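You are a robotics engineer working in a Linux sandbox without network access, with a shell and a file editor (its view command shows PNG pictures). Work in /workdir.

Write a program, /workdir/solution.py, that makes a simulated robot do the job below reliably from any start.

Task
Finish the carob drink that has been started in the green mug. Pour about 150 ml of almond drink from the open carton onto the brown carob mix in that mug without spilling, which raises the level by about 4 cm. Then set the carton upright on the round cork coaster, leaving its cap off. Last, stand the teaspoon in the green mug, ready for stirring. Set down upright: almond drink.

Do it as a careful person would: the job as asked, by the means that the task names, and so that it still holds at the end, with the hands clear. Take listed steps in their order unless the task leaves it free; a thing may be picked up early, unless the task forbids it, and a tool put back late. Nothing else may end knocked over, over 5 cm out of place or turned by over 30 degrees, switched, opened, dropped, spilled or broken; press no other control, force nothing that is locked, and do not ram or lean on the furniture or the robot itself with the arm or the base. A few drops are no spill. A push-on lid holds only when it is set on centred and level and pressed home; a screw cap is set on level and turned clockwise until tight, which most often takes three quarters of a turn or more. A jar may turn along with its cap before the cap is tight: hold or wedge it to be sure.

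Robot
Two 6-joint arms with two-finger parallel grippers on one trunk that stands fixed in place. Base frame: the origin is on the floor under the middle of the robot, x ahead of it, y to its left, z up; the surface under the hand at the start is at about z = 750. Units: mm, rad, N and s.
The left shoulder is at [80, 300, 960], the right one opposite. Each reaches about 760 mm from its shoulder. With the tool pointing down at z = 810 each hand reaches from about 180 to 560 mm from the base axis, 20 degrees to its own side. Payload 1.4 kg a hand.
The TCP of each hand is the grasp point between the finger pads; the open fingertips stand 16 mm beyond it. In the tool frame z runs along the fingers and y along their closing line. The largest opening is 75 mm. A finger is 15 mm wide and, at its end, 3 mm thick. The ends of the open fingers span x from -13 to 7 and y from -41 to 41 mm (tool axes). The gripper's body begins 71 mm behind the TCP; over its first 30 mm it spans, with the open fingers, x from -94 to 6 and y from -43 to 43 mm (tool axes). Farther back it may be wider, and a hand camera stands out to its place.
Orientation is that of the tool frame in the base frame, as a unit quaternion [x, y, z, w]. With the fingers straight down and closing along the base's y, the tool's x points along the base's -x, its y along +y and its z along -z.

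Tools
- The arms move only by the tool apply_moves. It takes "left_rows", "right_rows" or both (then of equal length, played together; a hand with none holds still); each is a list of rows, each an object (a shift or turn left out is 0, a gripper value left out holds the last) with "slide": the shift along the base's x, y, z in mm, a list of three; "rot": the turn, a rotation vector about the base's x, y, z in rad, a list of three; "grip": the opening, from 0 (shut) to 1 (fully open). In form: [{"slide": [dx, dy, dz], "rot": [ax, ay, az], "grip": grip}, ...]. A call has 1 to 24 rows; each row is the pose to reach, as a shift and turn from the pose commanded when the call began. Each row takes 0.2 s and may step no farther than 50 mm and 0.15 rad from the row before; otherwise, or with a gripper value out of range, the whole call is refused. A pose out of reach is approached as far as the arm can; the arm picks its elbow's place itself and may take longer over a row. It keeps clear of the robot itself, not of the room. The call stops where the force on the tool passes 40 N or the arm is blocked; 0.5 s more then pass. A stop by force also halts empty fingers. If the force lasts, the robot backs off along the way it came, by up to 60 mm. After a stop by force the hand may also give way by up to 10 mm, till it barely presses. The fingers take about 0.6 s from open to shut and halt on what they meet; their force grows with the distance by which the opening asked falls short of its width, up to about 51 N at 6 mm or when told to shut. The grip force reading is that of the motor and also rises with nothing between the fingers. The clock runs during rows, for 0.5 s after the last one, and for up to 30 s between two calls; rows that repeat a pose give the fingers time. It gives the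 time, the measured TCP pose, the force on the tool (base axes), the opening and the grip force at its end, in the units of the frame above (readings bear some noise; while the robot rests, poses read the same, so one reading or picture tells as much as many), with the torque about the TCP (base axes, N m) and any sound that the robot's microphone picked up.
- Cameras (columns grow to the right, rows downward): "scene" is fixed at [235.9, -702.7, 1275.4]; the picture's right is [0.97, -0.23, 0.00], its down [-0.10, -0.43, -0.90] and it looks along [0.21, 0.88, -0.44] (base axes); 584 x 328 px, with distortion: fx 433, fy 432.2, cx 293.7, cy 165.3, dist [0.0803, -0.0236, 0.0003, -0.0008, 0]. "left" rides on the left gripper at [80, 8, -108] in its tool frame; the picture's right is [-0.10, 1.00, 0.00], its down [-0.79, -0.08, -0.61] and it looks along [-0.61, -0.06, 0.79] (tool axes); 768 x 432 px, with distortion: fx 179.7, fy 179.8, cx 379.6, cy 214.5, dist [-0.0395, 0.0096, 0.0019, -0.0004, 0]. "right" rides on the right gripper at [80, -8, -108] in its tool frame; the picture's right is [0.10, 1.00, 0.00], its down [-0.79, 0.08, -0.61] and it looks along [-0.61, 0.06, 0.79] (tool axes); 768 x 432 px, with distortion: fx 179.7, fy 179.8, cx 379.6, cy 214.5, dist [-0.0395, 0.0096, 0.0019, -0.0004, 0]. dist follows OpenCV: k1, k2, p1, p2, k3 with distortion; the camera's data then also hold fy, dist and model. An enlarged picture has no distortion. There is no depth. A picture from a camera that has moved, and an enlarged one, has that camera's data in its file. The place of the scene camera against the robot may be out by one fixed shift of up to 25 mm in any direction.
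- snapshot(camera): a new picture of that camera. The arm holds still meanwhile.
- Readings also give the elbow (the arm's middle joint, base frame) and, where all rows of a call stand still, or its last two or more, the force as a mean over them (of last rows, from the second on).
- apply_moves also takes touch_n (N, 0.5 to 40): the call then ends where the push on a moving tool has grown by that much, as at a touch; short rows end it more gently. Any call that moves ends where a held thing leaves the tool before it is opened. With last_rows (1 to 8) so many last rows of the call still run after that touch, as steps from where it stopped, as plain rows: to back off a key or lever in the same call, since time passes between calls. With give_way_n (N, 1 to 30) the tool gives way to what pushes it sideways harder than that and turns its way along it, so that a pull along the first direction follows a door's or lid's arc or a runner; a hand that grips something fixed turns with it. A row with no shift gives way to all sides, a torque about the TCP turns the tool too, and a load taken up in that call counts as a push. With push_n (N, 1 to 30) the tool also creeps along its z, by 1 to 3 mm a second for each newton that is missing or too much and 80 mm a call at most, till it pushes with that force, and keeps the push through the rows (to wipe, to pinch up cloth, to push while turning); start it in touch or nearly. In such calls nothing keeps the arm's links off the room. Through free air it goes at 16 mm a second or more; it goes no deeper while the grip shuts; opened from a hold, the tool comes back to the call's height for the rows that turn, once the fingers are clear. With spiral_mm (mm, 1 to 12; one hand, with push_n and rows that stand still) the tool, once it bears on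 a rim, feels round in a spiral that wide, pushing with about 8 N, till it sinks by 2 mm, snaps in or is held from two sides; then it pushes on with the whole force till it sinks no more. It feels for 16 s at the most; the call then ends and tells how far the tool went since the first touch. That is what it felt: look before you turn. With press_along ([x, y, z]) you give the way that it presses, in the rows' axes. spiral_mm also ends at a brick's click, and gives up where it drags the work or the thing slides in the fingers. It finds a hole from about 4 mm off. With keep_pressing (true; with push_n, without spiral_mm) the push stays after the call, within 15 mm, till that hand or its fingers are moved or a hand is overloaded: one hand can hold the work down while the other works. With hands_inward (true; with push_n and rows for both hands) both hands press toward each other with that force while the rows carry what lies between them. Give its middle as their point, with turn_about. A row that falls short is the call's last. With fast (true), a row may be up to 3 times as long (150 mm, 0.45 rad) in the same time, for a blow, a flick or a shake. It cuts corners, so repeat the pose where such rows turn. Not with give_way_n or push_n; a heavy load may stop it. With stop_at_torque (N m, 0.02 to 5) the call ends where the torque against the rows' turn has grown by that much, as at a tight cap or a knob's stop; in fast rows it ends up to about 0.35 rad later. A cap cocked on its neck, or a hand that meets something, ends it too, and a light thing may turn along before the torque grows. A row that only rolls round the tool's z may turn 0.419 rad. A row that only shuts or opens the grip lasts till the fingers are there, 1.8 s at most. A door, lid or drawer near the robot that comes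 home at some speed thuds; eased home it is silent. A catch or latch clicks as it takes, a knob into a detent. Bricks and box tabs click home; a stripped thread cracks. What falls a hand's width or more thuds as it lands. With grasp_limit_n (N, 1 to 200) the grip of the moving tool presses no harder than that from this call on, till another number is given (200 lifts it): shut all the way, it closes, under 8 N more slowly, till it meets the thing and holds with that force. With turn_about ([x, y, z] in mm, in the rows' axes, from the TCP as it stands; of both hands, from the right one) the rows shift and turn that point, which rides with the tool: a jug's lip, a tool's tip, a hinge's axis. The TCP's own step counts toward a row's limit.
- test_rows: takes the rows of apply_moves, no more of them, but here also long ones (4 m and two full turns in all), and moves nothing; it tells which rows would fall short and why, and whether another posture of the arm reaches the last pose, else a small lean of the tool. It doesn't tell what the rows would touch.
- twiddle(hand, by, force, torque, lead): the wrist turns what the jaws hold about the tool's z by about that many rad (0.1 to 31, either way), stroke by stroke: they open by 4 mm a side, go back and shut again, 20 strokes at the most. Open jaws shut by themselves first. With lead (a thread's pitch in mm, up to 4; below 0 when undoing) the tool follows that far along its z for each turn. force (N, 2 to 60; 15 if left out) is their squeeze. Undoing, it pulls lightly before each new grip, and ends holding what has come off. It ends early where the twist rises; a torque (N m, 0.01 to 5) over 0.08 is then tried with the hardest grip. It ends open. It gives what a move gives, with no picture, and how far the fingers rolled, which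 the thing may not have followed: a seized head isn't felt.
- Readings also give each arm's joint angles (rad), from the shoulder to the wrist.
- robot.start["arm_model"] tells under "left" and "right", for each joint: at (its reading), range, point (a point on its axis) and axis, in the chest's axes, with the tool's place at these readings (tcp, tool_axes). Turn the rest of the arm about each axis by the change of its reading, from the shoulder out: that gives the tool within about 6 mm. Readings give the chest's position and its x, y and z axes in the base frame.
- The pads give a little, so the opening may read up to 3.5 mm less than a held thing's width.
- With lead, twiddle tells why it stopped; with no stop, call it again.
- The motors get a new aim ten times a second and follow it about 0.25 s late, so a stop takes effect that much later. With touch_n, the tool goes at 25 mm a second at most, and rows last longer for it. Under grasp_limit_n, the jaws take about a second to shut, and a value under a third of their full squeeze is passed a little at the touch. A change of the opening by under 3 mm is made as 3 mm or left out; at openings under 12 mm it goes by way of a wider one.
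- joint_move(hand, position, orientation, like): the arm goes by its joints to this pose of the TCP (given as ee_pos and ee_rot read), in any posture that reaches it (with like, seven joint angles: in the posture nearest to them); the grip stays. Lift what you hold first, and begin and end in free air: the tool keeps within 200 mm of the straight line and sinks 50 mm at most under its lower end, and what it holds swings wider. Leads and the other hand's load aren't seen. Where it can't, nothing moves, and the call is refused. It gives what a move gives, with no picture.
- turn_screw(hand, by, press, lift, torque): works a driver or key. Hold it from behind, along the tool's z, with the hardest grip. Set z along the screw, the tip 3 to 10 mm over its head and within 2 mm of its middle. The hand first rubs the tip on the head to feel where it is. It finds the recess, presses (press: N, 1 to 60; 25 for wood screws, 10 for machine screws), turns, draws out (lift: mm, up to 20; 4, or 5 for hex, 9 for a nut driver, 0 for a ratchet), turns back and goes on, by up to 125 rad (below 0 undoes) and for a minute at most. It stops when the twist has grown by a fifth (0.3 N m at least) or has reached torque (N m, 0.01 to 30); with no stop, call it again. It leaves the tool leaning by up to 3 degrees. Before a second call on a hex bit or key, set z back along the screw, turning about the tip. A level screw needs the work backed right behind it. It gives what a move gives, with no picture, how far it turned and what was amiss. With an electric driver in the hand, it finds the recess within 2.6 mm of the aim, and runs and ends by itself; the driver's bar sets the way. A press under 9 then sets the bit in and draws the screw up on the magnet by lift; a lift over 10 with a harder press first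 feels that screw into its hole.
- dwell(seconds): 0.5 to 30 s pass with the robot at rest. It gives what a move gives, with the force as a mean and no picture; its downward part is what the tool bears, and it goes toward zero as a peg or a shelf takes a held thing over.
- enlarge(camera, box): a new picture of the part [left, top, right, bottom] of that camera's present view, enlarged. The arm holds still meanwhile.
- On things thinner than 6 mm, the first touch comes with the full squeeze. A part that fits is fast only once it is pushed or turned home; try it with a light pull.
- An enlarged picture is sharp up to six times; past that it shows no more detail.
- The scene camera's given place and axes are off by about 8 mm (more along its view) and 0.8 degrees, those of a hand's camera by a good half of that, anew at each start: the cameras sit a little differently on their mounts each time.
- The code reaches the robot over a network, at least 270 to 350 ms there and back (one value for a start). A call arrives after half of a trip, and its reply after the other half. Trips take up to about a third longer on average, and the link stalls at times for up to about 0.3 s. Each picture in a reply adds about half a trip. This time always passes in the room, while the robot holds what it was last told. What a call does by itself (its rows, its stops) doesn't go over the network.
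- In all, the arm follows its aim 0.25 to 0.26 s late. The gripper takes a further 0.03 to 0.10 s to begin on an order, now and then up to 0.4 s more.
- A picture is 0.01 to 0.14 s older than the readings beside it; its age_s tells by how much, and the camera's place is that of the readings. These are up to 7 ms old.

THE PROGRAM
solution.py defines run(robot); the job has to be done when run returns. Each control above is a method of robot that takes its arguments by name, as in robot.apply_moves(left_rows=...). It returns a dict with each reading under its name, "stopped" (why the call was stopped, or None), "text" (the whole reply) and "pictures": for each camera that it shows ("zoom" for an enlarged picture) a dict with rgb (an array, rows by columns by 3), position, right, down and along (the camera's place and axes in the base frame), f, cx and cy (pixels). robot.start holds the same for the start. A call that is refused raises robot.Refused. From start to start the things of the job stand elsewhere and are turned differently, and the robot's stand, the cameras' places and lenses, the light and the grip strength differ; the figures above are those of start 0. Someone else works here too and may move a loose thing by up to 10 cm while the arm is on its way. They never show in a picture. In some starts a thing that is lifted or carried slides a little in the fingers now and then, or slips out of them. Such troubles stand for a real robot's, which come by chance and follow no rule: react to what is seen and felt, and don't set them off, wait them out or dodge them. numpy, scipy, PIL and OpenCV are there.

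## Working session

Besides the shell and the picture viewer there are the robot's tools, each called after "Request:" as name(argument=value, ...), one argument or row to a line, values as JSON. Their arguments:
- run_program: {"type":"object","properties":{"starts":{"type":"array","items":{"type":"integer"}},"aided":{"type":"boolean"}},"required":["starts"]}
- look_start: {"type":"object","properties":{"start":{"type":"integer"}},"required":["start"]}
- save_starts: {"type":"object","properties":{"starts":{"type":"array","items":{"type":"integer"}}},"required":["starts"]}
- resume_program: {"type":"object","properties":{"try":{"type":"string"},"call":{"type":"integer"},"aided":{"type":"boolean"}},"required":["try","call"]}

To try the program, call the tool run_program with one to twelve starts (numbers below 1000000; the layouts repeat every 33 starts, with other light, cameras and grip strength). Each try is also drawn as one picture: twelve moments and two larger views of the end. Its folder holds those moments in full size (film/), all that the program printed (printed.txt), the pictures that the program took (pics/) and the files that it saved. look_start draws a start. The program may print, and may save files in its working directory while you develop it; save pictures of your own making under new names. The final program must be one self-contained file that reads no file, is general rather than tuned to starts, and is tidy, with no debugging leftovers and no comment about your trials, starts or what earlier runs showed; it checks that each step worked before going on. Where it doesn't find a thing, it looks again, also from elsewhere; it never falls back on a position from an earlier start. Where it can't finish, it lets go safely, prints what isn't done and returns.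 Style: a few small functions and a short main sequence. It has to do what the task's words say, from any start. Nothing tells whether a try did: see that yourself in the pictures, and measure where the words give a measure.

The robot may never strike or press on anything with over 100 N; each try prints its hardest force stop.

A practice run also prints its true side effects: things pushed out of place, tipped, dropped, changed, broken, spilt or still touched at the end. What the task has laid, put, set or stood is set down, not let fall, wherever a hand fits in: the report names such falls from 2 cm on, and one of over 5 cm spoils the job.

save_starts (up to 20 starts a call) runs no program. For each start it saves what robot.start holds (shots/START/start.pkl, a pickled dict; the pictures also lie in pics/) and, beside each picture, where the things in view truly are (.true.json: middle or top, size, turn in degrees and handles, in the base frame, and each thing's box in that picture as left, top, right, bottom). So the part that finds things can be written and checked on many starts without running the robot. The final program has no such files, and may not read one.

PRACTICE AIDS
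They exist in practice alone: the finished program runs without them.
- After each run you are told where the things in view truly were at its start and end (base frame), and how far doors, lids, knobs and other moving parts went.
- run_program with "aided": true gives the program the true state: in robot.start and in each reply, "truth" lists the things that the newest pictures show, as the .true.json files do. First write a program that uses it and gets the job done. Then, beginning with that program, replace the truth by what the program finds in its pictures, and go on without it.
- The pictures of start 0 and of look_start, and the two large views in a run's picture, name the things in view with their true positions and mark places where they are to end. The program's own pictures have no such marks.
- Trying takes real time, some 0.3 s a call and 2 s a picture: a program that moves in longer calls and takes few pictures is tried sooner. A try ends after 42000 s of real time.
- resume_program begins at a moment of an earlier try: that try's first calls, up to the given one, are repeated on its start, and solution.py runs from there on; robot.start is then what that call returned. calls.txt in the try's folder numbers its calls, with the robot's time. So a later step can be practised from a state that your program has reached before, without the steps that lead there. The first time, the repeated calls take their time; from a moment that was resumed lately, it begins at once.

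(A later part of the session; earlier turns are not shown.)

```bash
cd /workdir; cat src/e_steps.py
```

```text
# ---------------------------------------------------------------- moving about and looking

def free_route(arm, scene, q):
    """The postures by which an arm gets to q, lifted over the things where they are in the way; or None."""
    start, lift, other = arm.joints(), np.array([0, -0.35, 0, 0, 0, 0]), scene.other(arm).bulk()

    def clearance(postures):
        return min(min(scene.room(balls), gap(balls, other)) for balls in map(arm.body, postures))

    needed = min(clearance([start, q]) - 8, 40)
    for route in ([q], [q + lift, q], [start + lift, q + lift, q], [start + lift, PARKED[arm.name], q + lift, q]):
        if clearance(np.vstack([np.linspace(A, B, 12) for A, B in zip([start] + route, route)])) > needed:
            return route
    return None


def travel(arm, scene, q):
    route = free_route(arm, scene, q)
    if route is None:
        raise Trouble(f"the {arm.name} arm finds no free way")
    arm.swing(*route)


def park(arm, scene):
    travel(arm, scene, np.array(PARKED[arm.name]))


def survey(scene):
    """Looks at the table with both hands from several postures, to find the things and the arms' own errors."""
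    views = []
    for arm in scene.arms:
        T = arm.pose()
        if T[2, 3] < 940:
            raised = pose([T[0, 3] - 10, T[1, 3], 1070], pointing(bearing(arm.shoulder, T[:2, 3]), 1.0))
            arm.move(above(T, 940 - T[2, 3]), raised)
    scene.left.swing(PARKED["left"])
    for arm in (scene.right, scene.left):
        fingers = []
        for q in LOOKOUTS[arm.name]:
            arm.swing(q)
            views.append(arm.look(WORK_AREA))
            if q in LOOKOUTS[arm.name][::3]:
                fingers.append(arm.look(box=[290, 160, 470, 260]))
        arm.tips = find_fingertips(fingers)
        arm.swing(PARKED[arm.name])
    scene.spots = calibrate(scene.arms, views)


def sight(arm, name, centre, reach=110):
    """Looks for a thing round a centre from where the arm is; gives its spot and the view, or None."""
    if name == "spoon":
        view = arm.look(around(centre, reach + 60))
        spot = spot_spoon(view, centre, reach)
    else:
        view = arm.look(around(centre, reach + 30, THINGS[name][1]))
        spot, _ = spot_thing(view, name, centre, reach + 70) or (None, None)
    return None if spot is None else (spot, view)


def look_from(arm, scene, *where):
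    """Takes a camera to the first of the viewpoints that it can get to; False if there is none."""
    for q in itertools.islice(viewpoints(arm, scene, *where), 25):
        if route := free_route(arm, scene, q):
            arm.swing(*route)
            return True
    return False


def go_and_sight(arm, scene, name, centre, aside):
    """Like sight, from a place on the arm's own side of the centre, or turned aside from that."""
    target = np.r_[centre[:2], THINGS[name][1] if name in THINGS else TABLE]
    if look_from(arm, scene, target, bearing(target, arm.shoulder) + aside, 270, (55, 48, 62, 40, 33)):
        return sight(arm, name, target)
    return None


def search(arm, scene, name):
    """Looks for a thing where it was last, then all round and from other sides; gives its spot and the view, or None.

    Other things can pass for the spoon in a single view, so that has to show in the same place from a second side.
    """
    last = scene.spots.get(name, USUAL_SPOTS[name])[:2]
    for aside, shift in itertools.product((0, 0.8, -0.8), SEARCH_SHIFTS):
        found = first = go_and_sight(arm, scene, name, last + shift[:2], aside)
        if first and name == "spoon":
            found = go_and_sight(arm, scene, name, first[0], 0.5 - aside)
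        if found and apart(found[0], first[0]) < 25:
            scene.spots[name] = found[0]
            if name == "mug":
                scene.handle = handle_offset(found[1], found[0])
            return found
    return None


def find(arm, scene, name):
    found = search(arm, scene, name)
    if found is None:
        raise Trouble(f"the {name} was not found")
    return found


# ---------------------------------------------------------------- the carton

def look_at_print(arm):
    """A picture of the held carton's near face, up to the fingers."""
    return arm.look(place(arm.pose(), [[0, -60, 0], [0, 60, 0], [120, -40, -30], [120, 45, -30]]))


def correct_hold(scene):
    """Looks how the carton sits in the fingers and corrects the hold; False after a long slide.

    An upright carton whose print has gone out of sight has slid all the way down to the table.
    """
    arm, first, frame = scene.left, scene.first_hold, scene.left.held_pose()
    hold = slid_hold(scene.first_view, look_at_print(arm), first)
    if hold is None:
        if frame[2, 2] > np.cos(25 * DEG):
            arm.hold = np.linalg.inv(above(frame, TABLE - frame[2, 3])) @ arm.pose()
        return False
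    arm.hold = hold
    return np.linalg.norm((hold - first)[:3, 3]) < 20 and hold[:3, 2] @ first[:3, 2] > np.cos(12 * DEG)


def check_carton(scene):
    if not correct_hold(scene):
        raise Trouble("the carton has slid in the fingers")


def grasp_carton(scene, frame, grip):
    """Comes down over the carton that was seen at frame and grips it; False if it turns out not to be there."""
    arm = scene.left
    travel(arm, scene, arm.solve(above(hover(frame @ grip), 25)))
    arm.move(hover(frame @ grip))
    frame = carton_nearby(arm.look(place(frame, lattice([-60, 45], [-50, 50], [150, 205]))), frame)
    if frame is None:
        return False
    T = frame @ grip
    arm.move(above(hover(T), -10))
    arm.move(above(T, 10), step=20)
    if np.linalg.norm(arm.pose()[:3, 3] - above(T, 10)[:3, 3]) < 15:
        arm.move(T)
        if arm.shut(frame, CARTON[1] - 7, CARTON[1] + 4, CARTON_SQUEEZE):
            arm.load_point = place(np.linalg.inv(arm.hold), CARTON_MIDDLE)
            scene.first_view, scene.first_hold = look_at_print(arm), arm.hold
            del scene.spots["carton"]
            return True
    leave_carton(scene)
    return False


def leave_carton(scene):
    """Opens the left hand and draws it up and away from the standing carton."""
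    arm = scene.left
    if arm.hold is not None:
        scene.spots["carton"] = spot_of(arm.held_pose())
    arm.open()
    arm.move(above(hover(arm.pose()), 20), step=25)


def lift_carton(scene):
    """Raises the carton to be carried. It is first lifted too firmly and then let sag, which shows its weight."""
    arm = scene.left
    frame, firm, slack = standing(*spot_of(arm.held_pose())), 1.05 * scene.weight, 0.8 * scene.weight
    way = arm.line(carried(arm, above(frame, 22), scene.weight), step=5, angle=0.05)
    arm.play([arm.joints()] * 3 + way + way[-1:], [firm / 3, firm * 2 / 3] + [firm] * (1 + len(way)) + [slack])
    arm.move(carried(arm, above(frame, CARRY_HEIGHT), arm.load), step=10, angle=0.06)
    scene.weight = max(arm.load, HEAVIEST / 2)


def take_carton(scene):
    """Lifts the carton in a grip fit for pouring; where it offers none, it is first turned where it stands."""
    arm = scene.left
    park(scene.right, scene)
    for _ in range(8):
        spot, _ = find(arm, scene, "carton")
        options = list(pouring_grips(scene, spot))
        if not options:
            frame, grip, further = best(turning_grips(scene, spot), "grip the carton")
            if grasp_carton(scene, frame, grip):
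                arm.move(arm.held_pose() @ standing(0, 0, further, 0) @ arm.hold, step=10, angle=0.06)
                leave_carton(scene)
        elif grasp_carton(scene, *best(options, "grip the carton")):
            return lift_carton(scene)
    raise Trouble("the carton could not be gripped")


def carry(scene, frame):
    """Carries the carton upright and low over the table to a frame, round the mug where that is in the way."""
    arm, start, mug = scene.left, upright(scene.left.held_pose()), scene.spots["mug"]
    halfway = between(start, frame, 1)
    halfway = halfway[len(halfway) // 2]
    away = ring(bearing(mug, halfway[:2, 3]))
    for route in (*([pose(detour * away) @ halfway] for detour in (0, 30, 60, 100)), [above(start, 100), above(frame, 100)]):
        frames = [F for A, B in zip([start] + route, route + [frame]) for F in between(A, B, 20, 0.08)]
        cartons = np.vstack([place(F, CARTON_POINTS) for F in frames])
        clear = len(route) > 1 or scene.room(np.c_[cartons, np.zeros(len(cartons))], ["table"]) > 8
        if clear and scene.ease(arm, [F @ arm.hold for F in frames], arm.load) > 0.02:
            return arm.move(*(carried(arm, F, arm.load) for F in frames), angle=0.125)
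    raise Trouble("the carton finds no free way")


def set_down(scene, frame):
    """Lowers the carton to a frame, lets the surface take its weight and lets go."""
    arm = scene.left
    T = frame @ arm.hold
    way = arm.line(above(T, min(arm.pose()[2, 3] - T[2, 3], 10)), T, step=8, angle=0.06)
    arm.play(way + way[-1:] * 5, np.linspace(arm.load, 0, 6))
    leave_carton(scene)


def watch_mug(arm, scene):
    """A view of the mug and the room over it, by which its spot is corrected; None if the mug is no longer there."""
    mug = scene.spots["mug"]
    view = arm.look(np.vstack([around(mug, 52, MUG_TOP), np.r_[mug[:2], MUG_TOP + 90]]))
    seen = refine(view, "mug", mug)
    if seen is None:
        return None
    scene.spots["mug"] = seen[0]
    return view


def tip(scene, heading, end):
    """Changes the carton's tilt to end, briskly where it is so great that the drink may run."""
    arm, poses, axis = scene.left, [], scene.left.held_pose()[:3, 2]
    tilt = np.arctan2(axis @ ring(heading - POUR_SIDE), axis[2])
    while tilt != end or not poses:
        pace = (6.5 if tilt > DRY_TILT else 4.5) * DEG
        tilt = np.clip(end, tilt - pace, tilt + pace)
        T = pour_pose(scene.spots["mug"], arm.hold, heading, tilt)
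        poses.append(carried(arm, T @ np.linalg.inv(arm.hold), arm.load) if tilt == 0 else T)
    arm.move(*poses, angle=0.125)


def run_stream(scene, heading):
    """Tips the carton until a full stream runs, and keeps that up until the level is about to reach its goal.

    A thin stream breaks up into stray drops, so the steps are brisk until it is full, and never go back.
    While splashes hide the level it is taken to rise as under a full stream.
    """
    arm, tilt, level, width, rate = scene.left, DRY_TILT, scene.level, 0.0, 0.0
    tip(scene, heading, tilt)
    check_carton(scene)
    for _ in range(60):
        passed = LOOK_TIME
        most = max((scene.goal - level + 4.5 * (2 - width)) / YIELD, scene.wet_tilt - 7 * DEG - tilt)
        step = min(np.interp(width, [1.5, 3.8], [4.5, 0]) * DEG, most)
        if step > 0.8 * DEG:
            tilt, passed = tilt + step, LOOK_TIME + STEP_TIME
            if tilt > LAST_TILT:
                return
            arm.move(pour_pose(scene.spots["mug"], arm.hold, heading, tilt))
        view = watch_mug(scene.right, scene)
        if view is None:
            return
        width = stream_width(view, scene.spots["mug"])
        rate = min(FLOW * width ** 2, 1.2 * FULL_FLOW)
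        level = (drink_level(view, scene.spots["mug"], scene.level - 5, level + rate * passed + 10)
                 or level + FULL_FLOW * passed)
        if scene.goal - level < max(rate * AFTERFLOW, 2.5):
            scene.wet_tilt = tilt
            return


def pour_once(scene, heading):
    """Brings the carton beside the mug, lets the drink run if the mug is still there, and rights the carton."""
    arm = scene.left
    carry(scene, pour_pose(scene.spots["mug"], arm.hold, heading, 0) @ np.linalg.inv(arm.hold))
    check_carton(scene)
    if watch_mug(scene.right, scene):
        try:
            run_stream(scene, heading)
        finally:
            if arm.hold is not None:
                tip(scene, heading, 0)


def get_ready_to_pour(scene):
    """Chooses the way to tip the carton and puts the right camera where it looks into the mug; gives the heading."""
    left, mug = scene.left, scene.spots["mug"]
    heading, = best(pour_headings(scene), "tip the carton over the mug")
    poses = [pour_pose(mug, left.hold, heading, tilt) for tilt in np.linspace(0, LAST_TILT, 6)]
    postures = [left.solve(T) for T in between(left.pose(), poses[0], 80, 0.4) + poses]
    swept = np.vstack([left.bulk(left.aim(q, load)) for q in postures if q is not None for load in (0, left.load)])
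    if not look_from(scene.right, scene, np.r_[mug[:2], MUG_TOP - 20], heading - POUR_SIDE, 370, (55, 53, 57), swept):
        raise Trouble("the right camera finds no place to look into the mug from")
    return heading


def read_level(scene):
    """Reads the resting level in the mug, and at the first time sets its goal; False if it is not seen."""
    view = watch_mug(scene.right, scene)
    level = view and drink_level(view, scene.spots["mug"], *((scene.level - 8, 80) if scene.goal else (10, 48)))
    if level:
        scene.level, scene.goal = level, scene.goal or level + RISE
    return bool(level)


def pour_drink(scene):
    """Pours until the level in the mug has risen by RISE."""
    take_carton(scene)
    for _ in range(6):
        heading = get_ready_to_pour(scene)
        check_carton(scene)
        if read_level(scene) and scene.level < scene.goal - SHORTFALL:
            pour_once(scene, heading)
        if not read_level(scene):
            find(scene.right, scene, "mug")
        elif scene.level >= scene.goal - SHORTFALL:
            return
    raise Trouble("the level in the mug did not come right")


def coaster_near(view, spot):
    """The coaster's spot and edges if enough of its rim shows round the given spot, under the carton; else None."""
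    return refine(view, "coaster", spot * [1, 1, 0], share=0.25)


def hover_over_coaster(scene, aside):
    """Carries the carton over the coaster, whose spot the right camera then corrects; goes back if it is not there."""
    left, right = scene.arms
    coaster, waiting = scene.spots["coaster"], upright(left.held_pose())
    frame, = best(coaster_frames(scene), "reach the coaster")
    postures = np.linspace(left.joints(), left.solve(above(frame @ left.hold, CARRY_HEIGHT)), 5)
    bulks = [left.bulk(left.aim(q, left.load)) for q in postures]
    if not look_from(right, scene, np.r_[coaster[:2], TABLE], bearing(coaster, right.shoulder) + aside, 380,
                     (48, 42, 54, 36, 30), np.vstack(bulks), bulks[-1]):
        return False
    check_carton(scene)
    carry(scene, above(frame, CARRY_HEIGHT))
    check_carton(scene)
    seen = coaster_near(right.look(around(coaster, 80)), coaster)
    if seen:
        scene.spots["coaster"] = seen[0]
    else:
        carry(scene, waiting)
    return bool(seen)


def set_carton_on_coaster(scene):
    """Sets the carton on the coaster and looks that it stands there."""
    left, right = scene.arms
    if left.hold is None:
        search(left, scene, "coaster")
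        take_carton(scene)
    if not ("coaster" in scene.spots and hover_over_coaster(scene, 0)):
        find(right, scene, "coaster")
        if not any(hover_over_coaster(scene, aside) for aside in (0, 0.7, -0.7)):
            raise Trouble("the coaster was not seen under the carton")
    coaster = scene.spots["coaster"]
    set_down(scene, standing(*coaster[:2], spot_of(left.held_pose())[2], COASTER_TOP))
    first = right.look(around(coaster, 80))
    park(right, scene)
    carton, second = find(left, scene, "carton")
    if apart(carton, coaster) > 22 or not (coaster_near(first, coaster) or coaster_near(second, coaster)):
        raise Trouble("the carton did not come to stand on the coaster")


# ---------------------------------------------------------------- the spoon

def touch_down(arm, T):
    """Lowers the fingertips to T and on in small steps, until two in a row stall; friction alone can stall one."""
    arm.move(above(T, 14), step=20)
    heights = [np.inf, arm.pose()[2, 3]]
    for _ in range(10):
        arm.move(above(T, heights[-1] - T[2, 3] - 5))
        heights.append(arm.pose()[2, 3])
        if heights[-3] - heights[-1] < 2.5:
            return
    raise Trouble("the fingertips did not meet the table")


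def grasp_spoon(scene, frame, grip):
    """Picks up the spoon that was seen at frame; False if it turns out not to be there."""
    arm = scene.right
    arm.open(SPOON_OPENING)
    travel(arm, scene, arm.solve(over_spoon(frame @ grip)))
    expected = spot_of(frame)
    spot, _ = sight(arm, "spoon", expected, 30) or (None, None)
    if spot is None or apart(spot, expected) > 20 or abs(wrap(spot[2] - expected[2])) > 0.15:
        return False
    frame = standing(*spot)
    touch_down(arm, frame @ grip)
    frame = above(frame, (arm.pose() - frame @ grip)[2, 3])
    gripped = arm.shut(frame, 0.8, 13)
    if not gripped:
        arm.open(SPOON_OPENING)
    arm.move(above(arm.pose(), 35), step=15)
    return gripped


def lay_spoon(scene, frame):
    """Lays the spoon on the table at frame and draws the hand up."""
    arm = scene.right
    T = frame @ arm.hold
    arm.swing(arm.solve(above(T, 35)))
    touch_down(arm, T)
    arm.open(SPOON_OPENING)
    arm.move(over_spoon(T), step=25)
    scene.spots["spoon"] = spot_of(frame)


def take_spoon(scene):
    """Lifts the spoon in a grip fit to stand it up; where it offers none, it is first laid another way round."""
    arm = scene.right
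    find(arm, scene, "mug")
    for _ in range(8):
        spot, view = find(arm, scene, "spoon")
        options = list(standing_grips(scene, spot))
        if not options:
            frame, grip, lay = best(relaying_grips(scene, spot, bare_table(view, spot)), "grip the spoon")
            if grasp_spoon(scene, frame, grip):
                lay_spoon(scene, lay)
            else:
                arm.move(over_spoon(frame @ grip))
        else:
            frame, grip = best(options, "grip the spoon")
            gripped = grasp_spoon(scene, frame, grip)
            arm.move(over_spoon(frame @ grip))
            if gripped:
                return
    raise Trouble("the spoon could not be gripped")


def aim_spoon(scene, aside):
    """Brings the spoon's tip over the mug, watched by the left camera.

    Gives the TCP's pose with the spoon standing, and a view of the mug still empty; None if the mug is not seen there.
    """
    left, right = scene.arms
    mug, _ = find(left, scene, "mug")
    heading, = best(spoon_headings(scene), "bring the spoon over the mug")
    T = spoon_in_mug(mug, heading) @ right.hold
    swept = np.vstack([right.body(q) for q in np.linspace(right.joints(), right.solve(above(T, 115)), 5)])
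    if not look_from(left, scene, np.r_[mug[:2], MUG_TOP + 20], heading + np.pi / 2 + aside, 330, (30, 38, 46), swept):
        return None
    travel(right, scene, right.solve(above(T, 165)))
    empty = left.look(around(mug, 80, MUG_TOP + 100))
    right.move(above(T, 115))
    view = left.look(around(mug, 80, MUG_TOP + 100))
    if refine(view, "mug", mug) is None:
        right.move(above(T, 165))
        return None
    bowl = newcomer(empty, view, mug)
    if len(bowl) < 40:
        raise Trouble("the spoon is not seen over the mug")
    miss = bowl[np.argsort(bowl[:, 2])[:15]].mean(0) - place(right.held_pose(), SPOON_TIP)
    if np.linalg.norm(miss) > 28:
        raise Trouble("the spoon has slid in the fingers")
    return pose(-miss * [1, 1, 0.5]) @ T, empty


def stand_spoon(scene):
    """Stands the spoon in the mug, bowl down, and looks that it is there."""
    left, right = scene.arms
    park(left, scene)
    take_spoon(scene)
    aimed = aim_spoon(scene, 0) or aim_spoon(scene, -0.4) or aim_spoon(scene, 0.4)
    if aimed is None:
        raise Trouble("the mug was not seen under the spoon")
    T, empty = aimed
    right.move(above(T, 100), above(T, 15), step=15)
    right.move(T)
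    right.open(35)
    right.move(backed_off(T), above(backed_off(T), 80), step=20)
    park(right, scene)
    if len(newcomer(empty, left.look(box=empty.box), scene.spots["mug"])) < 40:
        raise Trouble("the spoon is not seen in the mug")
    park(left, scene)
```

```bash
cd /workdir; cat src/c_see.py
```

```text
# ---------------------------------------------------------------- seeing

def picture_pose(picture):
    axes = np.c_[picture["right"], picture["down"], picture["along"]]
    return pose(picture["position"], Rotation.from_matrix(axes).as_matrix())


def project(camera, lens, points):
    """Pixels of points as a pinhole camera sees them; those behind it land far outside the picture."""
    local = (np.asarray(points, float) - camera[:3, 3]) @ camera[:3, :3]
    return local[..., :2] / np.maximum(local[..., 2:], 1.0) * lens["f"] + [lens["cx"], lens["cy"]]


def ramp(values, low, high):
    return np.clip((values - low) / (high - low), 0, 1).astype(np.float32)


class View:
    """A picture of a hand camera, split into the colour channels by which the things are told apart."""

    def __init__(self, arm, picture, box=None):
        self.arm, self.lens, self.box, self.q = arm, picture, box, arm.joints()
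        logs = np.log(cv2.GaussianBlur(picture["rgb"].astype(np.float32), (0, 0), 0.7) + 6)
        light = logs.mean(2)
        if arm.white is None:
            grey = (light > np.percentile(light, 45)) & (np.ptp(logs, axis=2) < 0.4)
            arm.white = np.median((logs - light[..., None])[grey], axis=0)
        red, green, blue = np.moveaxis(logs - arm.white, 2, 0)
        warm, greenness = red - blue, green - np.maximum(red, blue)
        yellowish = ramp(green - blue - 0.8 * (red - green), -0.1, 0.02) * ramp(greenness, 0.1, 0.03)
        cork = ramp(cv2.dilate(cv2.blur(warm, (5, 5)), np.ones((7, 7))), 0.5, 0.62)
        self.grain = max(picture["f"] / 300, 1.0)
        contrast = cv2.morphologyEx(light, cv2.MORPH_GRADIENT, np.ones((int(2 * self.grain) + 1,) * 2))
        self.channels = {"light": light, "pink": red + blue - 2 * green, "green": ramp(greenness, 0, 0.3),
                         "busy": ramp(contrast, 0.05, 0.17),
                         "cork": ramp(warm, 0.1, 0.6) * yellowish,
                         "beige": ramp(warm, 0.03, 0.3) * yellowish * (1 - cork)}

    def camera(self, error=None):
        return self.arm.pose(self.q, error) @ self.arm.true_mount(error)

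    def pixels(self, points):
        return project(self.camera(), self.lens, points)

    def sample(self, channel, pixels):
        """Values of a channel at pixels, NaN outside the picture."""
        return map_coordinates(self.channels[channel], [pixels[..., 1], pixels[..., 0]], order=1, cval=np.nan)

    def from_above(self, channel, z, centre, reach, cell):
        """A channel laid out on the level plane at height z, round a centre; also the steps of that grid."""
        steps = np.arange(-(reach // cell), reach // cell + 1) * cell
        x, y = np.meshgrid(centre[0] + steps, centre[1] + steps, indexing="ij")
        return self.sample(channel, self.pixels(np.dstack([x, y, np.full(x.shape, z)]))), steps


def mug_shape(u, v):
    """The opening from above, with the green wall showing on the +u side. Gives masks: colour, no colour."""
    r = np.hypot(u, v)
    return (r > 40) & (r < 51) & (u > 28), (r < 33) | ((r > 44) & (r < 54) & (u < 0))


def coaster_shape(u, v):
    r = np.hypot(u, v)
    return r < 46, (r > 55) & (r < 66)


def carton_shape(u, v):
    outside = np.maximum(abs(u) - CARTON[0] / 2, abs(v) - CARTON[1] / 2)
    return (outside < -2) & (np.hypot(u, v) > 20), ((outside > 3) & (outside < 13)) | (np.hypot(u, v) < 10)


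def spoon_shape(u, v):
    """The bowl lies on the +u side. The room beyond the two ends counts most, as an edge would run on there."""
    handle = np.maximum(abs(v) - np.interp(u, [-70, 26], [5, 2]), abs(u + 20) - 50)
    outside = np.minimum(handle, 14.5 * (np.hypot((u - 48) / 22, v / 14.5) - 1))
    return outside < 0.8, (outside > 7) * (outside < 20) * np.where(abs(v) < 10, 7, 1)


def matches(layout, steps, shape, angles, strictness=1.0):
    """The places where a shape fits into a layout from above, the best first: score, offset from the centre and angle."""
    cell = steps[1] - steps[0]
    span = np.arange(-(90 // cell), 90 // cell + 1) * cell
    x, y = np.meshgrid(span, span, indexing="ij")
    layout, scores = np.nan_to_num(layout).astype(np.float32), []
    for angle in angles:
        on, off = shape(x * np.cos(angle) + y * np.sin(angle), y * np.cos(angle) - x * np.sin(angle))
        scores.append(cv2.filter2D(layout, -1, (on / on.sum() - strictness * off / off.sum()).astype(np.float32),
                                   borderType=cv2.BORDER_CONSTANT))
    score = np.max(scores, axis=0)
    for _ in range(5):
        i, j = np.unravel_index(score.argmax(), score.shape)
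        yield score[i, j], steps[[i, j]], angles[np.argmax([each[i, j] for each in scores])]
        score[np.hypot(steps[:, None] - steps[i], steps - steps[j]) < 35] = 0


def mug_outline(eye):
    """Edges seen from `eye`, in the thing's own frame: points, their way along the edge and way into the colour."""
    out, towards = ring(np.arange(0, 360, 7.5) * DEG), unit(eye * [1, 1, 0])
    near, heights = out[out @ towards > 0.4], np.linspace(10, 85, 9)
    edges = [(near * 37.9 + 95 * UP, np.cross(UP, near), near), (near * 36.1 + 2 * UP, np.cross(UP, near), -near)]
    cosine = (36.0 + 0.035 * eye[2]) / np.hypot(eye[0], eye[1])
    for side in (-1, 1) if cosine < 0.6 else ():
        normal = turn("z", side * np.arccos(cosine)) @ towards
        edges.append((np.outer(36.0 + 0.035 * heights, normal) + np.outer(heights, UP), UP, -normal))
    return edges


def coaster_outline(eye):
    out = ring(np.arange(0, 360, 9) * DEG)
    heights = np.where(out @ eye > COASTER_RADIUS, 2.5, 5.6)
    return [(out * 48.4 + np.outer(heights, UP), np.cross(UP, out), -out)]


def carton_outline(eye):
    """The beige parts: the top, the foot of the broad faces and the flap folded down on the narrow faces."""
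    edges, spread = [], np.linspace(-0.85, 0.85, 12)
    for normal in ring(np.arange(4) * np.pi / 2):
        along = np.cross(UP, normal)
        edge = normal * [45.3, 29.0, 0] + np.outer(spread, along * CARTON / 2)
        facing, narrow = (eye - edge[0]) @ normal, abs(normal[0]) > 0.5
        if eye[2] > CARTON[2] + 8 and not (facing > 0 and narrow):
            edges.append((edge + CARTON[2] * UP, along, -normal))
        if facing > 25 and not narrow:
            edges.append((edge + UP, along, UP))
        if facing > 25 and narrow:
            edges += [(normal * 46 + 162.5 * UP + np.outer(np.linspace(4, 24, 8), slope), slope, UP)
                      for slope in (UP + along, UP - along)]
            if eye[2] < CARTON[2]:
                edges.append((edge + CARTON[2] * UP, along, -UP))
    return edges


# For each thing: colour channel, height of its top, shape from above, angles to try and outline
THINGS = {
    "mug": ("green", MUG_TOP, mug_shape, np.arange(0, 360, 20) * DEG, mug_outline),
    "coaster": ("cork", COASTER_TOP, coaster_shape, [0.0], coaster_outline),
    "carton": ("beige", TABLE + CARTON[2], carton_shape, np.arange(0, 180, 7.5) * DEG, carton_outline),
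}
# How firmly a fit holds x, y and yaw to their first guess; round things have no yaw to fit
HOLD = {"mug": [0.02, 0.02, 1000], "coaster": [0.02, 0.02, 1000], "carton": [0.02, 0.02, 1]}


def trace(view, name, T, reach):
    """Finds the edges of a thing that is near the pose T: rows of own point, pixel and edge normal; and their share."""
    channel, outline = THINGS[name][0], THINGS[name][4]
    edges = outline(place(np.linalg.inv(T), view.camera()[:3, 3]))
    points, along, inward = (np.vstack([np.broadcast_to(edge[i], edge[0].shape) for edge in edges]) for i in range(3))
    pixels = view.pixels(place(T, points))
    normals = unit(view.pixels(place(T, points + along)) - pixels)[:, ::-1] * [-1, 1]
    normals *= np.sign(np.sum((view.pixels(place(T, points + inward)) - pixels) * normals, axis=1))[:, None]
    offsets = np.arange(-reach - 1.5, reach + 1.6, 0.25) * view.grain
    profiles = view.sample(channel, pixels[:, None] + normals[:, None] * offsets[:, None])
    rises = np.nan_to_num(profiles[:, 12:] - profiles[:, :-12])
    peaks, index = rises.argmax(1), np.arange(rises.shape[1])
    good = ~np.isnan(profiles).any(1) & (rises.max(1) > 0.35) & (peaks > 1) & (peaks < index[-2])
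    weights = np.clip(rises - 0.6 * rises.max(1, keepdims=True), 0, None) * (abs(index - peaks[:, None]) < 8) + 1e-9
    found = pixels + normals * (weights @ offsets[6:-6] / weights.sum(1))[:, None]
    return np.c_[points, found, normals][good], good.mean()


def misfit(view, camera, edges, T):
    """How far the traced edges lie from those of a thing at the pose T, in units of the tracing noise."""
    gaps = project(camera, view.lens, place(T, edges[:, :3])) - edges[:, 3:5]
    return np.sum(gaps * edges[:, 5:7], axis=1) / view.grain


def refine(view, name, guess, frame=standing, hold=None, share=0.4, reach=8):
    """Fits the three numbers of a thing's frame to its edges; gives them and the edges, or None if too few fit."""
    values, camera, hold = guess, view.camera(), HOLD[name] if hold is None else hold
    for width in (reach, 5, 4):
        edges, found = trace(view, name, frame(*values), width)
        if found < 0.7 * share:
            return None
        values = least_squares(lambda x: np.r_[misfit(view, camera, edges, frame(*x)), (x - guess) * hold],
                               values, loss="soft_l1", x_scale=[1, 1, 0.02]).x
    fitting = abs(misfit(view, camera, edges, frame(*values))) < 3
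    return (values, edges) if found * fitting.mean() >= share else None


def spot_thing(view, name, centre=(500, 100), reach=450):
    """Looks for the mug, coaster or carton in one view; gives its spot (x, y, yaw) and traced edges, or None.

    Other things share the colours of carton and coaster: the worse a place matches, the more edges have to show there.
    """
    channel, top, shape, angles, _ = THINGS[name]
    for score, offset, angle in matches(*view.from_above(channel, top, centre, reach, 3), shape, angles):
        guess = np.r_[centre[:2] + offset, angle if name == "carton" else 0.0]
        found = score > 0.5 and refine(view, name, guess, share=0.5 if name == "mug" else 0.46 / score)
        if found:
            return found
    return None


def carton_nearby(view, frame):
    """The carton's frame as seen from close by; None if it does not stand about where the given frame has it."""
    def quality(T):
        edges, found = trace(view, "carton", T, 4)
        return found * np.mean(1 / (1 + misfit(view, view.camera(), edges, T) ** 2))

    fits = [refine(view, "carton", guess, lambda *shift: frame @ pose(shift), [0.2, 0.1, 0.2], share=0.28, reach=16)
            for guess in lattice([0], [0, -5, 5, -10, 10], [0, -5, 5])]
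    found = max((frame @ pose(fit[0]) for fit in fits if fit and len(fit[1]) >= 12), key=quality, default=None)
    return found if found is not None and np.linalg.norm(found - frame) < 18 else None


def spot_spoon(view, centre, reach, z=TABLE):
    """Looks for the spoon lying level at height z, coarsely and then finely; gives its spot (x, y, yaw), or None."""
    angles = np.arange(0, 360, 5) * DEG
    for cell, span in ((2.5, reach + 90), (1.0, 100)):
        layout, steps = view.from_above("busy", z + 7, centre, span, cell)
        disc = cv2.getStructuringElement(cv2.MORPH_ELLIPSE, (int(12 / cell) + 1,) * 2)
        solid = cv2.morphologyEx(np.nan_to_num(layout), cv2.MORPH_CLOSE, disc)
        score, offset, angle = next(matches(solid, steps, spoon_shape, angles, strictness=2.2))
        centre, angles = centre[:2] + offset, angle + np.arange(-4, 5) * DEG
    return np.r_[centre, angle] if score > 0.58 else None


def bare_table(view, spoon):
    """Gives a function that tells for points near the spoon how far the table round them is bare, but for the spoon."""
    layout, steps = view.from_above("busy", TABLE, spoon, 250, 2)
    u, v, _ = np.moveaxis(lattice(steps, steps, [0]).reshape(*layout.shape, 3) @ turn("z", spoon[2]), 2, 0)
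    bare = (cv2.blur(np.nan_to_num(layout, nan=1), (3, 3)) < 0.55) | ((abs(u) < 86) & (abs(v) < 30))
    room = 2 * cv2.distanceTransform(bare.astype(np.uint8), cv2.DIST_L2, 3)
    return lambda points: map_coordinates(room, (points[:, :2] - spoon[:2] - steps[0]).T / 2, order=0)


def handle_offset(view, mug):
    """From the mug's axis to the middle of its handle; zero if that does not show beside the mug's body."""
    out, foot = ring(np.arange(0, 360, 5) * DEG), np.r_[mug[:2], TABLE]
    loops, eye = out[:, None] * MUG_HANDLE[:, :1] + MUG_HANDLE[:, 1:] * UP, view.camera()[:3, 3] - foot
    sights = np.array([loops + (eye - loops) * (z - loops[..., 2:]) / (eye[2] - loops[..., 2:]) for z in range(0, 100, 19)])
    beside = np.linalg.norm(sights[..., :2], axis=-1).min(0) > MUG_OUTER + 4
    green = np.mean(beside * (view.sample("green", view.pixels(foot + loops)) > 0.4), axis=1)
    return 55 * unit(out[green == green.max()].mean(0)[:2]) if green.max() >= 0.5 else np.zeros(2)


def drink_level(view, mug, lowest, highest):
    """Height of the drink over the table, read where it meets the far wall of the mug; None if that is unclear."""
    eye, heights = view.camera()[:3, 3], np.arange(lowest - 3, highest + 4, 0.5)
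    out = ring(bearing(eye, mug) + np.linspace(-45, 45, 41) * DEG)
    points = np.r_[mug[:2], TABLE] + (33.2 + 0.035 * heights)[:, None, None] * out + heights[:, None, None] * UP
    at_rim = points + (eye - points) * (MUG_TOP - points[..., 2:]) / (eye[2] - points[..., 2:])
    pink = np.where(np.linalg.norm(at_rim[..., :2] - mug[:2], axis=2) < MUG_INNER - 1.5,
                    view.sample("pink", view.pixels(points)), np.nan)
    bands = np.lib.stride_tricks.sliding_window_view(pink, 6, axis=0).mean(2)
    steps = np.ma.masked_invalid(bands[:-8] - bands[8:])
    strength = np.where(steps.count(1) >= 10, np.ma.median(steps, axis=1).filled(0), 0)
    if strength.max() < 0.02:
        return None
    weights = np.clip(strength - 0.7 * strength.max(), 0, None) * (abs(np.arange(len(strength)) - strength.argmax()) < 8)
    return weights @ (heights[:len(strength)] + 3.25) / weights.sum()


def stream_width(view, mug):
    """The width of the stream, a bright bar across the mug's mouth; 0 if there is none, or only drops."""
    mouth = standing(mug[0], mug[1], bearing(mug, view.camera()[:2, 3]), MUG_TOP)
    points = place(mouth, lattice(np.arange(-15, 15, 0.5), np.arange(-26, 26, 0.25), [0])).reshape(60, -1, 3)
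    light = np.exp(view.sample("light", view.pixels(points)))
    excess = light / cv2.morphologyEx(light, cv2.MORPH_OPEN, np.ones((1, 57))) - 1
    profile = np.percentile(cv2.dilate(excess, np.ones((1, 21))), 25, axis=0)
    if not profile.max() > 0.42:
        return 0.0
    near = excess[:, abs(np.arange(len(profile)) - profile.argmax()) < 30]
    return 0.25 * np.median(np.sum(near > near.max(1, keepdims=True) / 2, axis=1))


def matching_pixels(*views):
    """Rows of two pixels, one in each view, that show the same detail."""
    details = (view.channels["light"] - cv2.blur(view.channels["light"], (41, 41)) for view in views)
    sift = cv2.SIFT_create(contrastThreshold=0.02)
    (old, olds), (new, news) = (sift.detectAndCompute(np.uint8(255 * ramp(d, -0.85, 0.85)), None) for d in details)
    pairs = cv2.BFMatcher().knnMatch(olds, news, 2) if min(len(old), len(new)) > 1 else []
    return np.reshape([old[a.queryIdx].pt + new[a.trainIdx].pt for a, b in pairs if a.distance < 0.75 * b.distance], (-1, 4))


def slid_hold(first, view, hold):
    """The hold on the carton by the print on its near face, given the hold at a first view; None if too little matches.

    The carton can slide down and pivot between the pads; it also rocks sideways a little, which is fitted but not kept.
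    """
    def after(down, pivot, rock=0.0):
        return pose([0, rock, down]) @ hold @ pose(rotation=turn("y", pivot * DEG))

    mount, pixels = view.arm.true_mount(), matching_pixels(first, view)
    camera, lens = hold @ mount, first.lens
    rays = np.c_[pixels[:, :2] - [lens["cx"], lens["cy"]], np.full(len(pixels), lens["f"])] @ camera[:3, :3].T
    points = camera[:3, 3] - rays / rays[:, :1] * (camera[0, 3] + CARTON[0] / 2)
    on_face = abs(points[:, 1]) < 26
    if on_face.sum() < 12:
        return None
    fit = least_squares(lambda slide: (project(after(*slide) @ mount, view.lens, points) - pixels[:, 2:])[on_face].ravel(),
                        np.zeros(3), loss="cauchy", f_scale=2)
    return after(*fit.x[:2]) if np.sum(abs(fit.fun).reshape(-1, 2).max(1) < 3) >= 12 else None


def newcomer(empty, view, mug):
    """The points of the largest thin thing that has come into view over the mug, taken as upright over its middle."""
    before, near = empty.channels["light"], np.ones((5, 5))
    shade = cv2.medianBlur(np.uint8(255 * ramp(view.channels["light"] - before, -1, 1)), 31) / np.float32(127.5) - 1
    after = view.channels["light"] - shade
    view.channels["change"] = np.maximum(after - cv2.dilate(before, near), cv2.erode(before, near) - after)
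    aside, height = np.meshgrid(np.arange(-70, 71), np.arange(-30, 71))
    across = ring(bearing(mug, view.camera()[:2, 3]) + np.pi / 2)
    points = np.r_[mug[:2], MUG_TOP] + aside[..., None] * across + height[..., None] * UP
    changed = view.sample("change", view.pixels(points)) > 0.07
    labels = cv2.connectedComponents(cv2.dilate(np.uint8(changed), near))[1]
    return points[changed & (labels == np.bincount(labels[changed], minlength=1).argmax())]


def find_fingertips(views):
    """Pixels of the open fingertips, from pictures of them against different backgrounds; None if unclear."""
    light = np.max([view.channels["light"] - np.percentile(view.channels["light"], 80) for view in views], axis=0)
    dark = cv2.morphologyEx((light < -0.5).astype(np.uint8), cv2.MORPH_OPEN, np.ones((3, 3), np.uint8))
    count, labels, stats, _ = cv2.connectedComponentsWithStats(dark)
    rooted = [i for i in range(1, count) if i in labels[-1]]
    tips = []
    for i in sorted(rooted, key=lambda i: stats[i, cv2.CC_STAT_AREA])[-2:]:
        top = stats[i, cv2.CC_STAT_TOP]
        tips.append([np.nonzero(labels[top:top + 4] == i)[1].mean(), top])
    expected = project(views[0].arm.mount, views[0].lens, FINGERTIPS)
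    if len(tips) != 2 or abs(np.array(sorted(tips)) - expected).max() > 75:
        return None
    return views[0].lens, np.array(sorted(tips))


def gather(views, slack):
    """The places where things were seen to stand, as (name, spot), and the sightings, as (view, place's index, edges).

    A thing that is seen farther than slack from where it was seen before counts as standing in a new place.
    """
    stands, sightings = [], []
    for view, name in itertools.product(views, THINGS):
        found = spot_thing(view, name)
        if found is None:
            continue
        spot, edges = found
        same = [i for i, (other, known) in enumerate(stands)
                if other == name and apart(spot, known) < slack and abs(wrap(spot[2] - known[2], np.pi)) < slack / 100]
        if not same:
            same, stands = [len(stands)], stands + [(name, spot)]
        edges[:, :2] *= np.sign(np.cos(spot[2] - stands[same[0]][1][2]))
        sightings.append((view, same[0], edges))
    return stands, sightings


def adjust(arms, stands, sightings, tolerance):
    """Fits the arms' errors and the spots together to all traced edges; sets the errors and gives the spots."""
    size, first = len(ERROR_SPREAD), np.array([spot for _, spot in stands])
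    hold, views = np.array([HOLD[name] for name, _ in stands]), {view for view, _, _ in sightings}

    def unpack(x):
        return dict(zip(arms, x[:2 * size].reshape(2, -1) * ERROR_SPREAD)), x[2 * size:].reshape(-1, 3)

    def residuals(x):
        errors, spots = unpack(x)
        cameras, frames = {view: view.camera(errors[view.arm]) for view in views}, [standing(*spot) for spot in spots]
        gaps = np.concatenate([misfit(view, cameras[view], edges, frames[i]) for view, i, edges in sightings]) / tolerance
        tips = [(project(arm.true_mount(errors[arm]), arm.tips[0], FINGERTIPS) - arm.tips[1]).ravel() / 2
                for arm in arms if arm.tips]
        return np.concatenate([0.6 * gaps / (1 + gaps ** 2) ** 0.25, x[:2 * size], ((spots - first) * hold).ravel(), *tips])

    start = np.r_[np.concatenate([arm.error / ERROR_SPREAD for arm in arms]), first.ravel()]
    errors, spots = unpack(least_squares(residuals, start, x_scale="jac", ftol=1e-5, max_nfev=40).x)
    for arm in arms:
        arm.error = errors[arm]
    return spots


def calibrate(arms, views):
    """Works out the arms' errors, going through the views anew as the fit gets better; gives the things' spots."""
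    for slack, tolerance in ((120, 3.0), (15, 1.0), (8, 1.0)):
        stands, sightings = gather(views, slack)
        if any(sum(view.arm is arm for view, _, _ in sightings) < 4 for arm in arms):
            raise Trouble("too little of the things is in sight")
        spots = adjust(arms, stands, sightings, tolerance)
    support = np.bincount([i for _, i, _ in sightings], [len(edges) for _, _, edges in sightings])
    return {stands[i][0]: spots[i] for i in np.argsort(support)}
```

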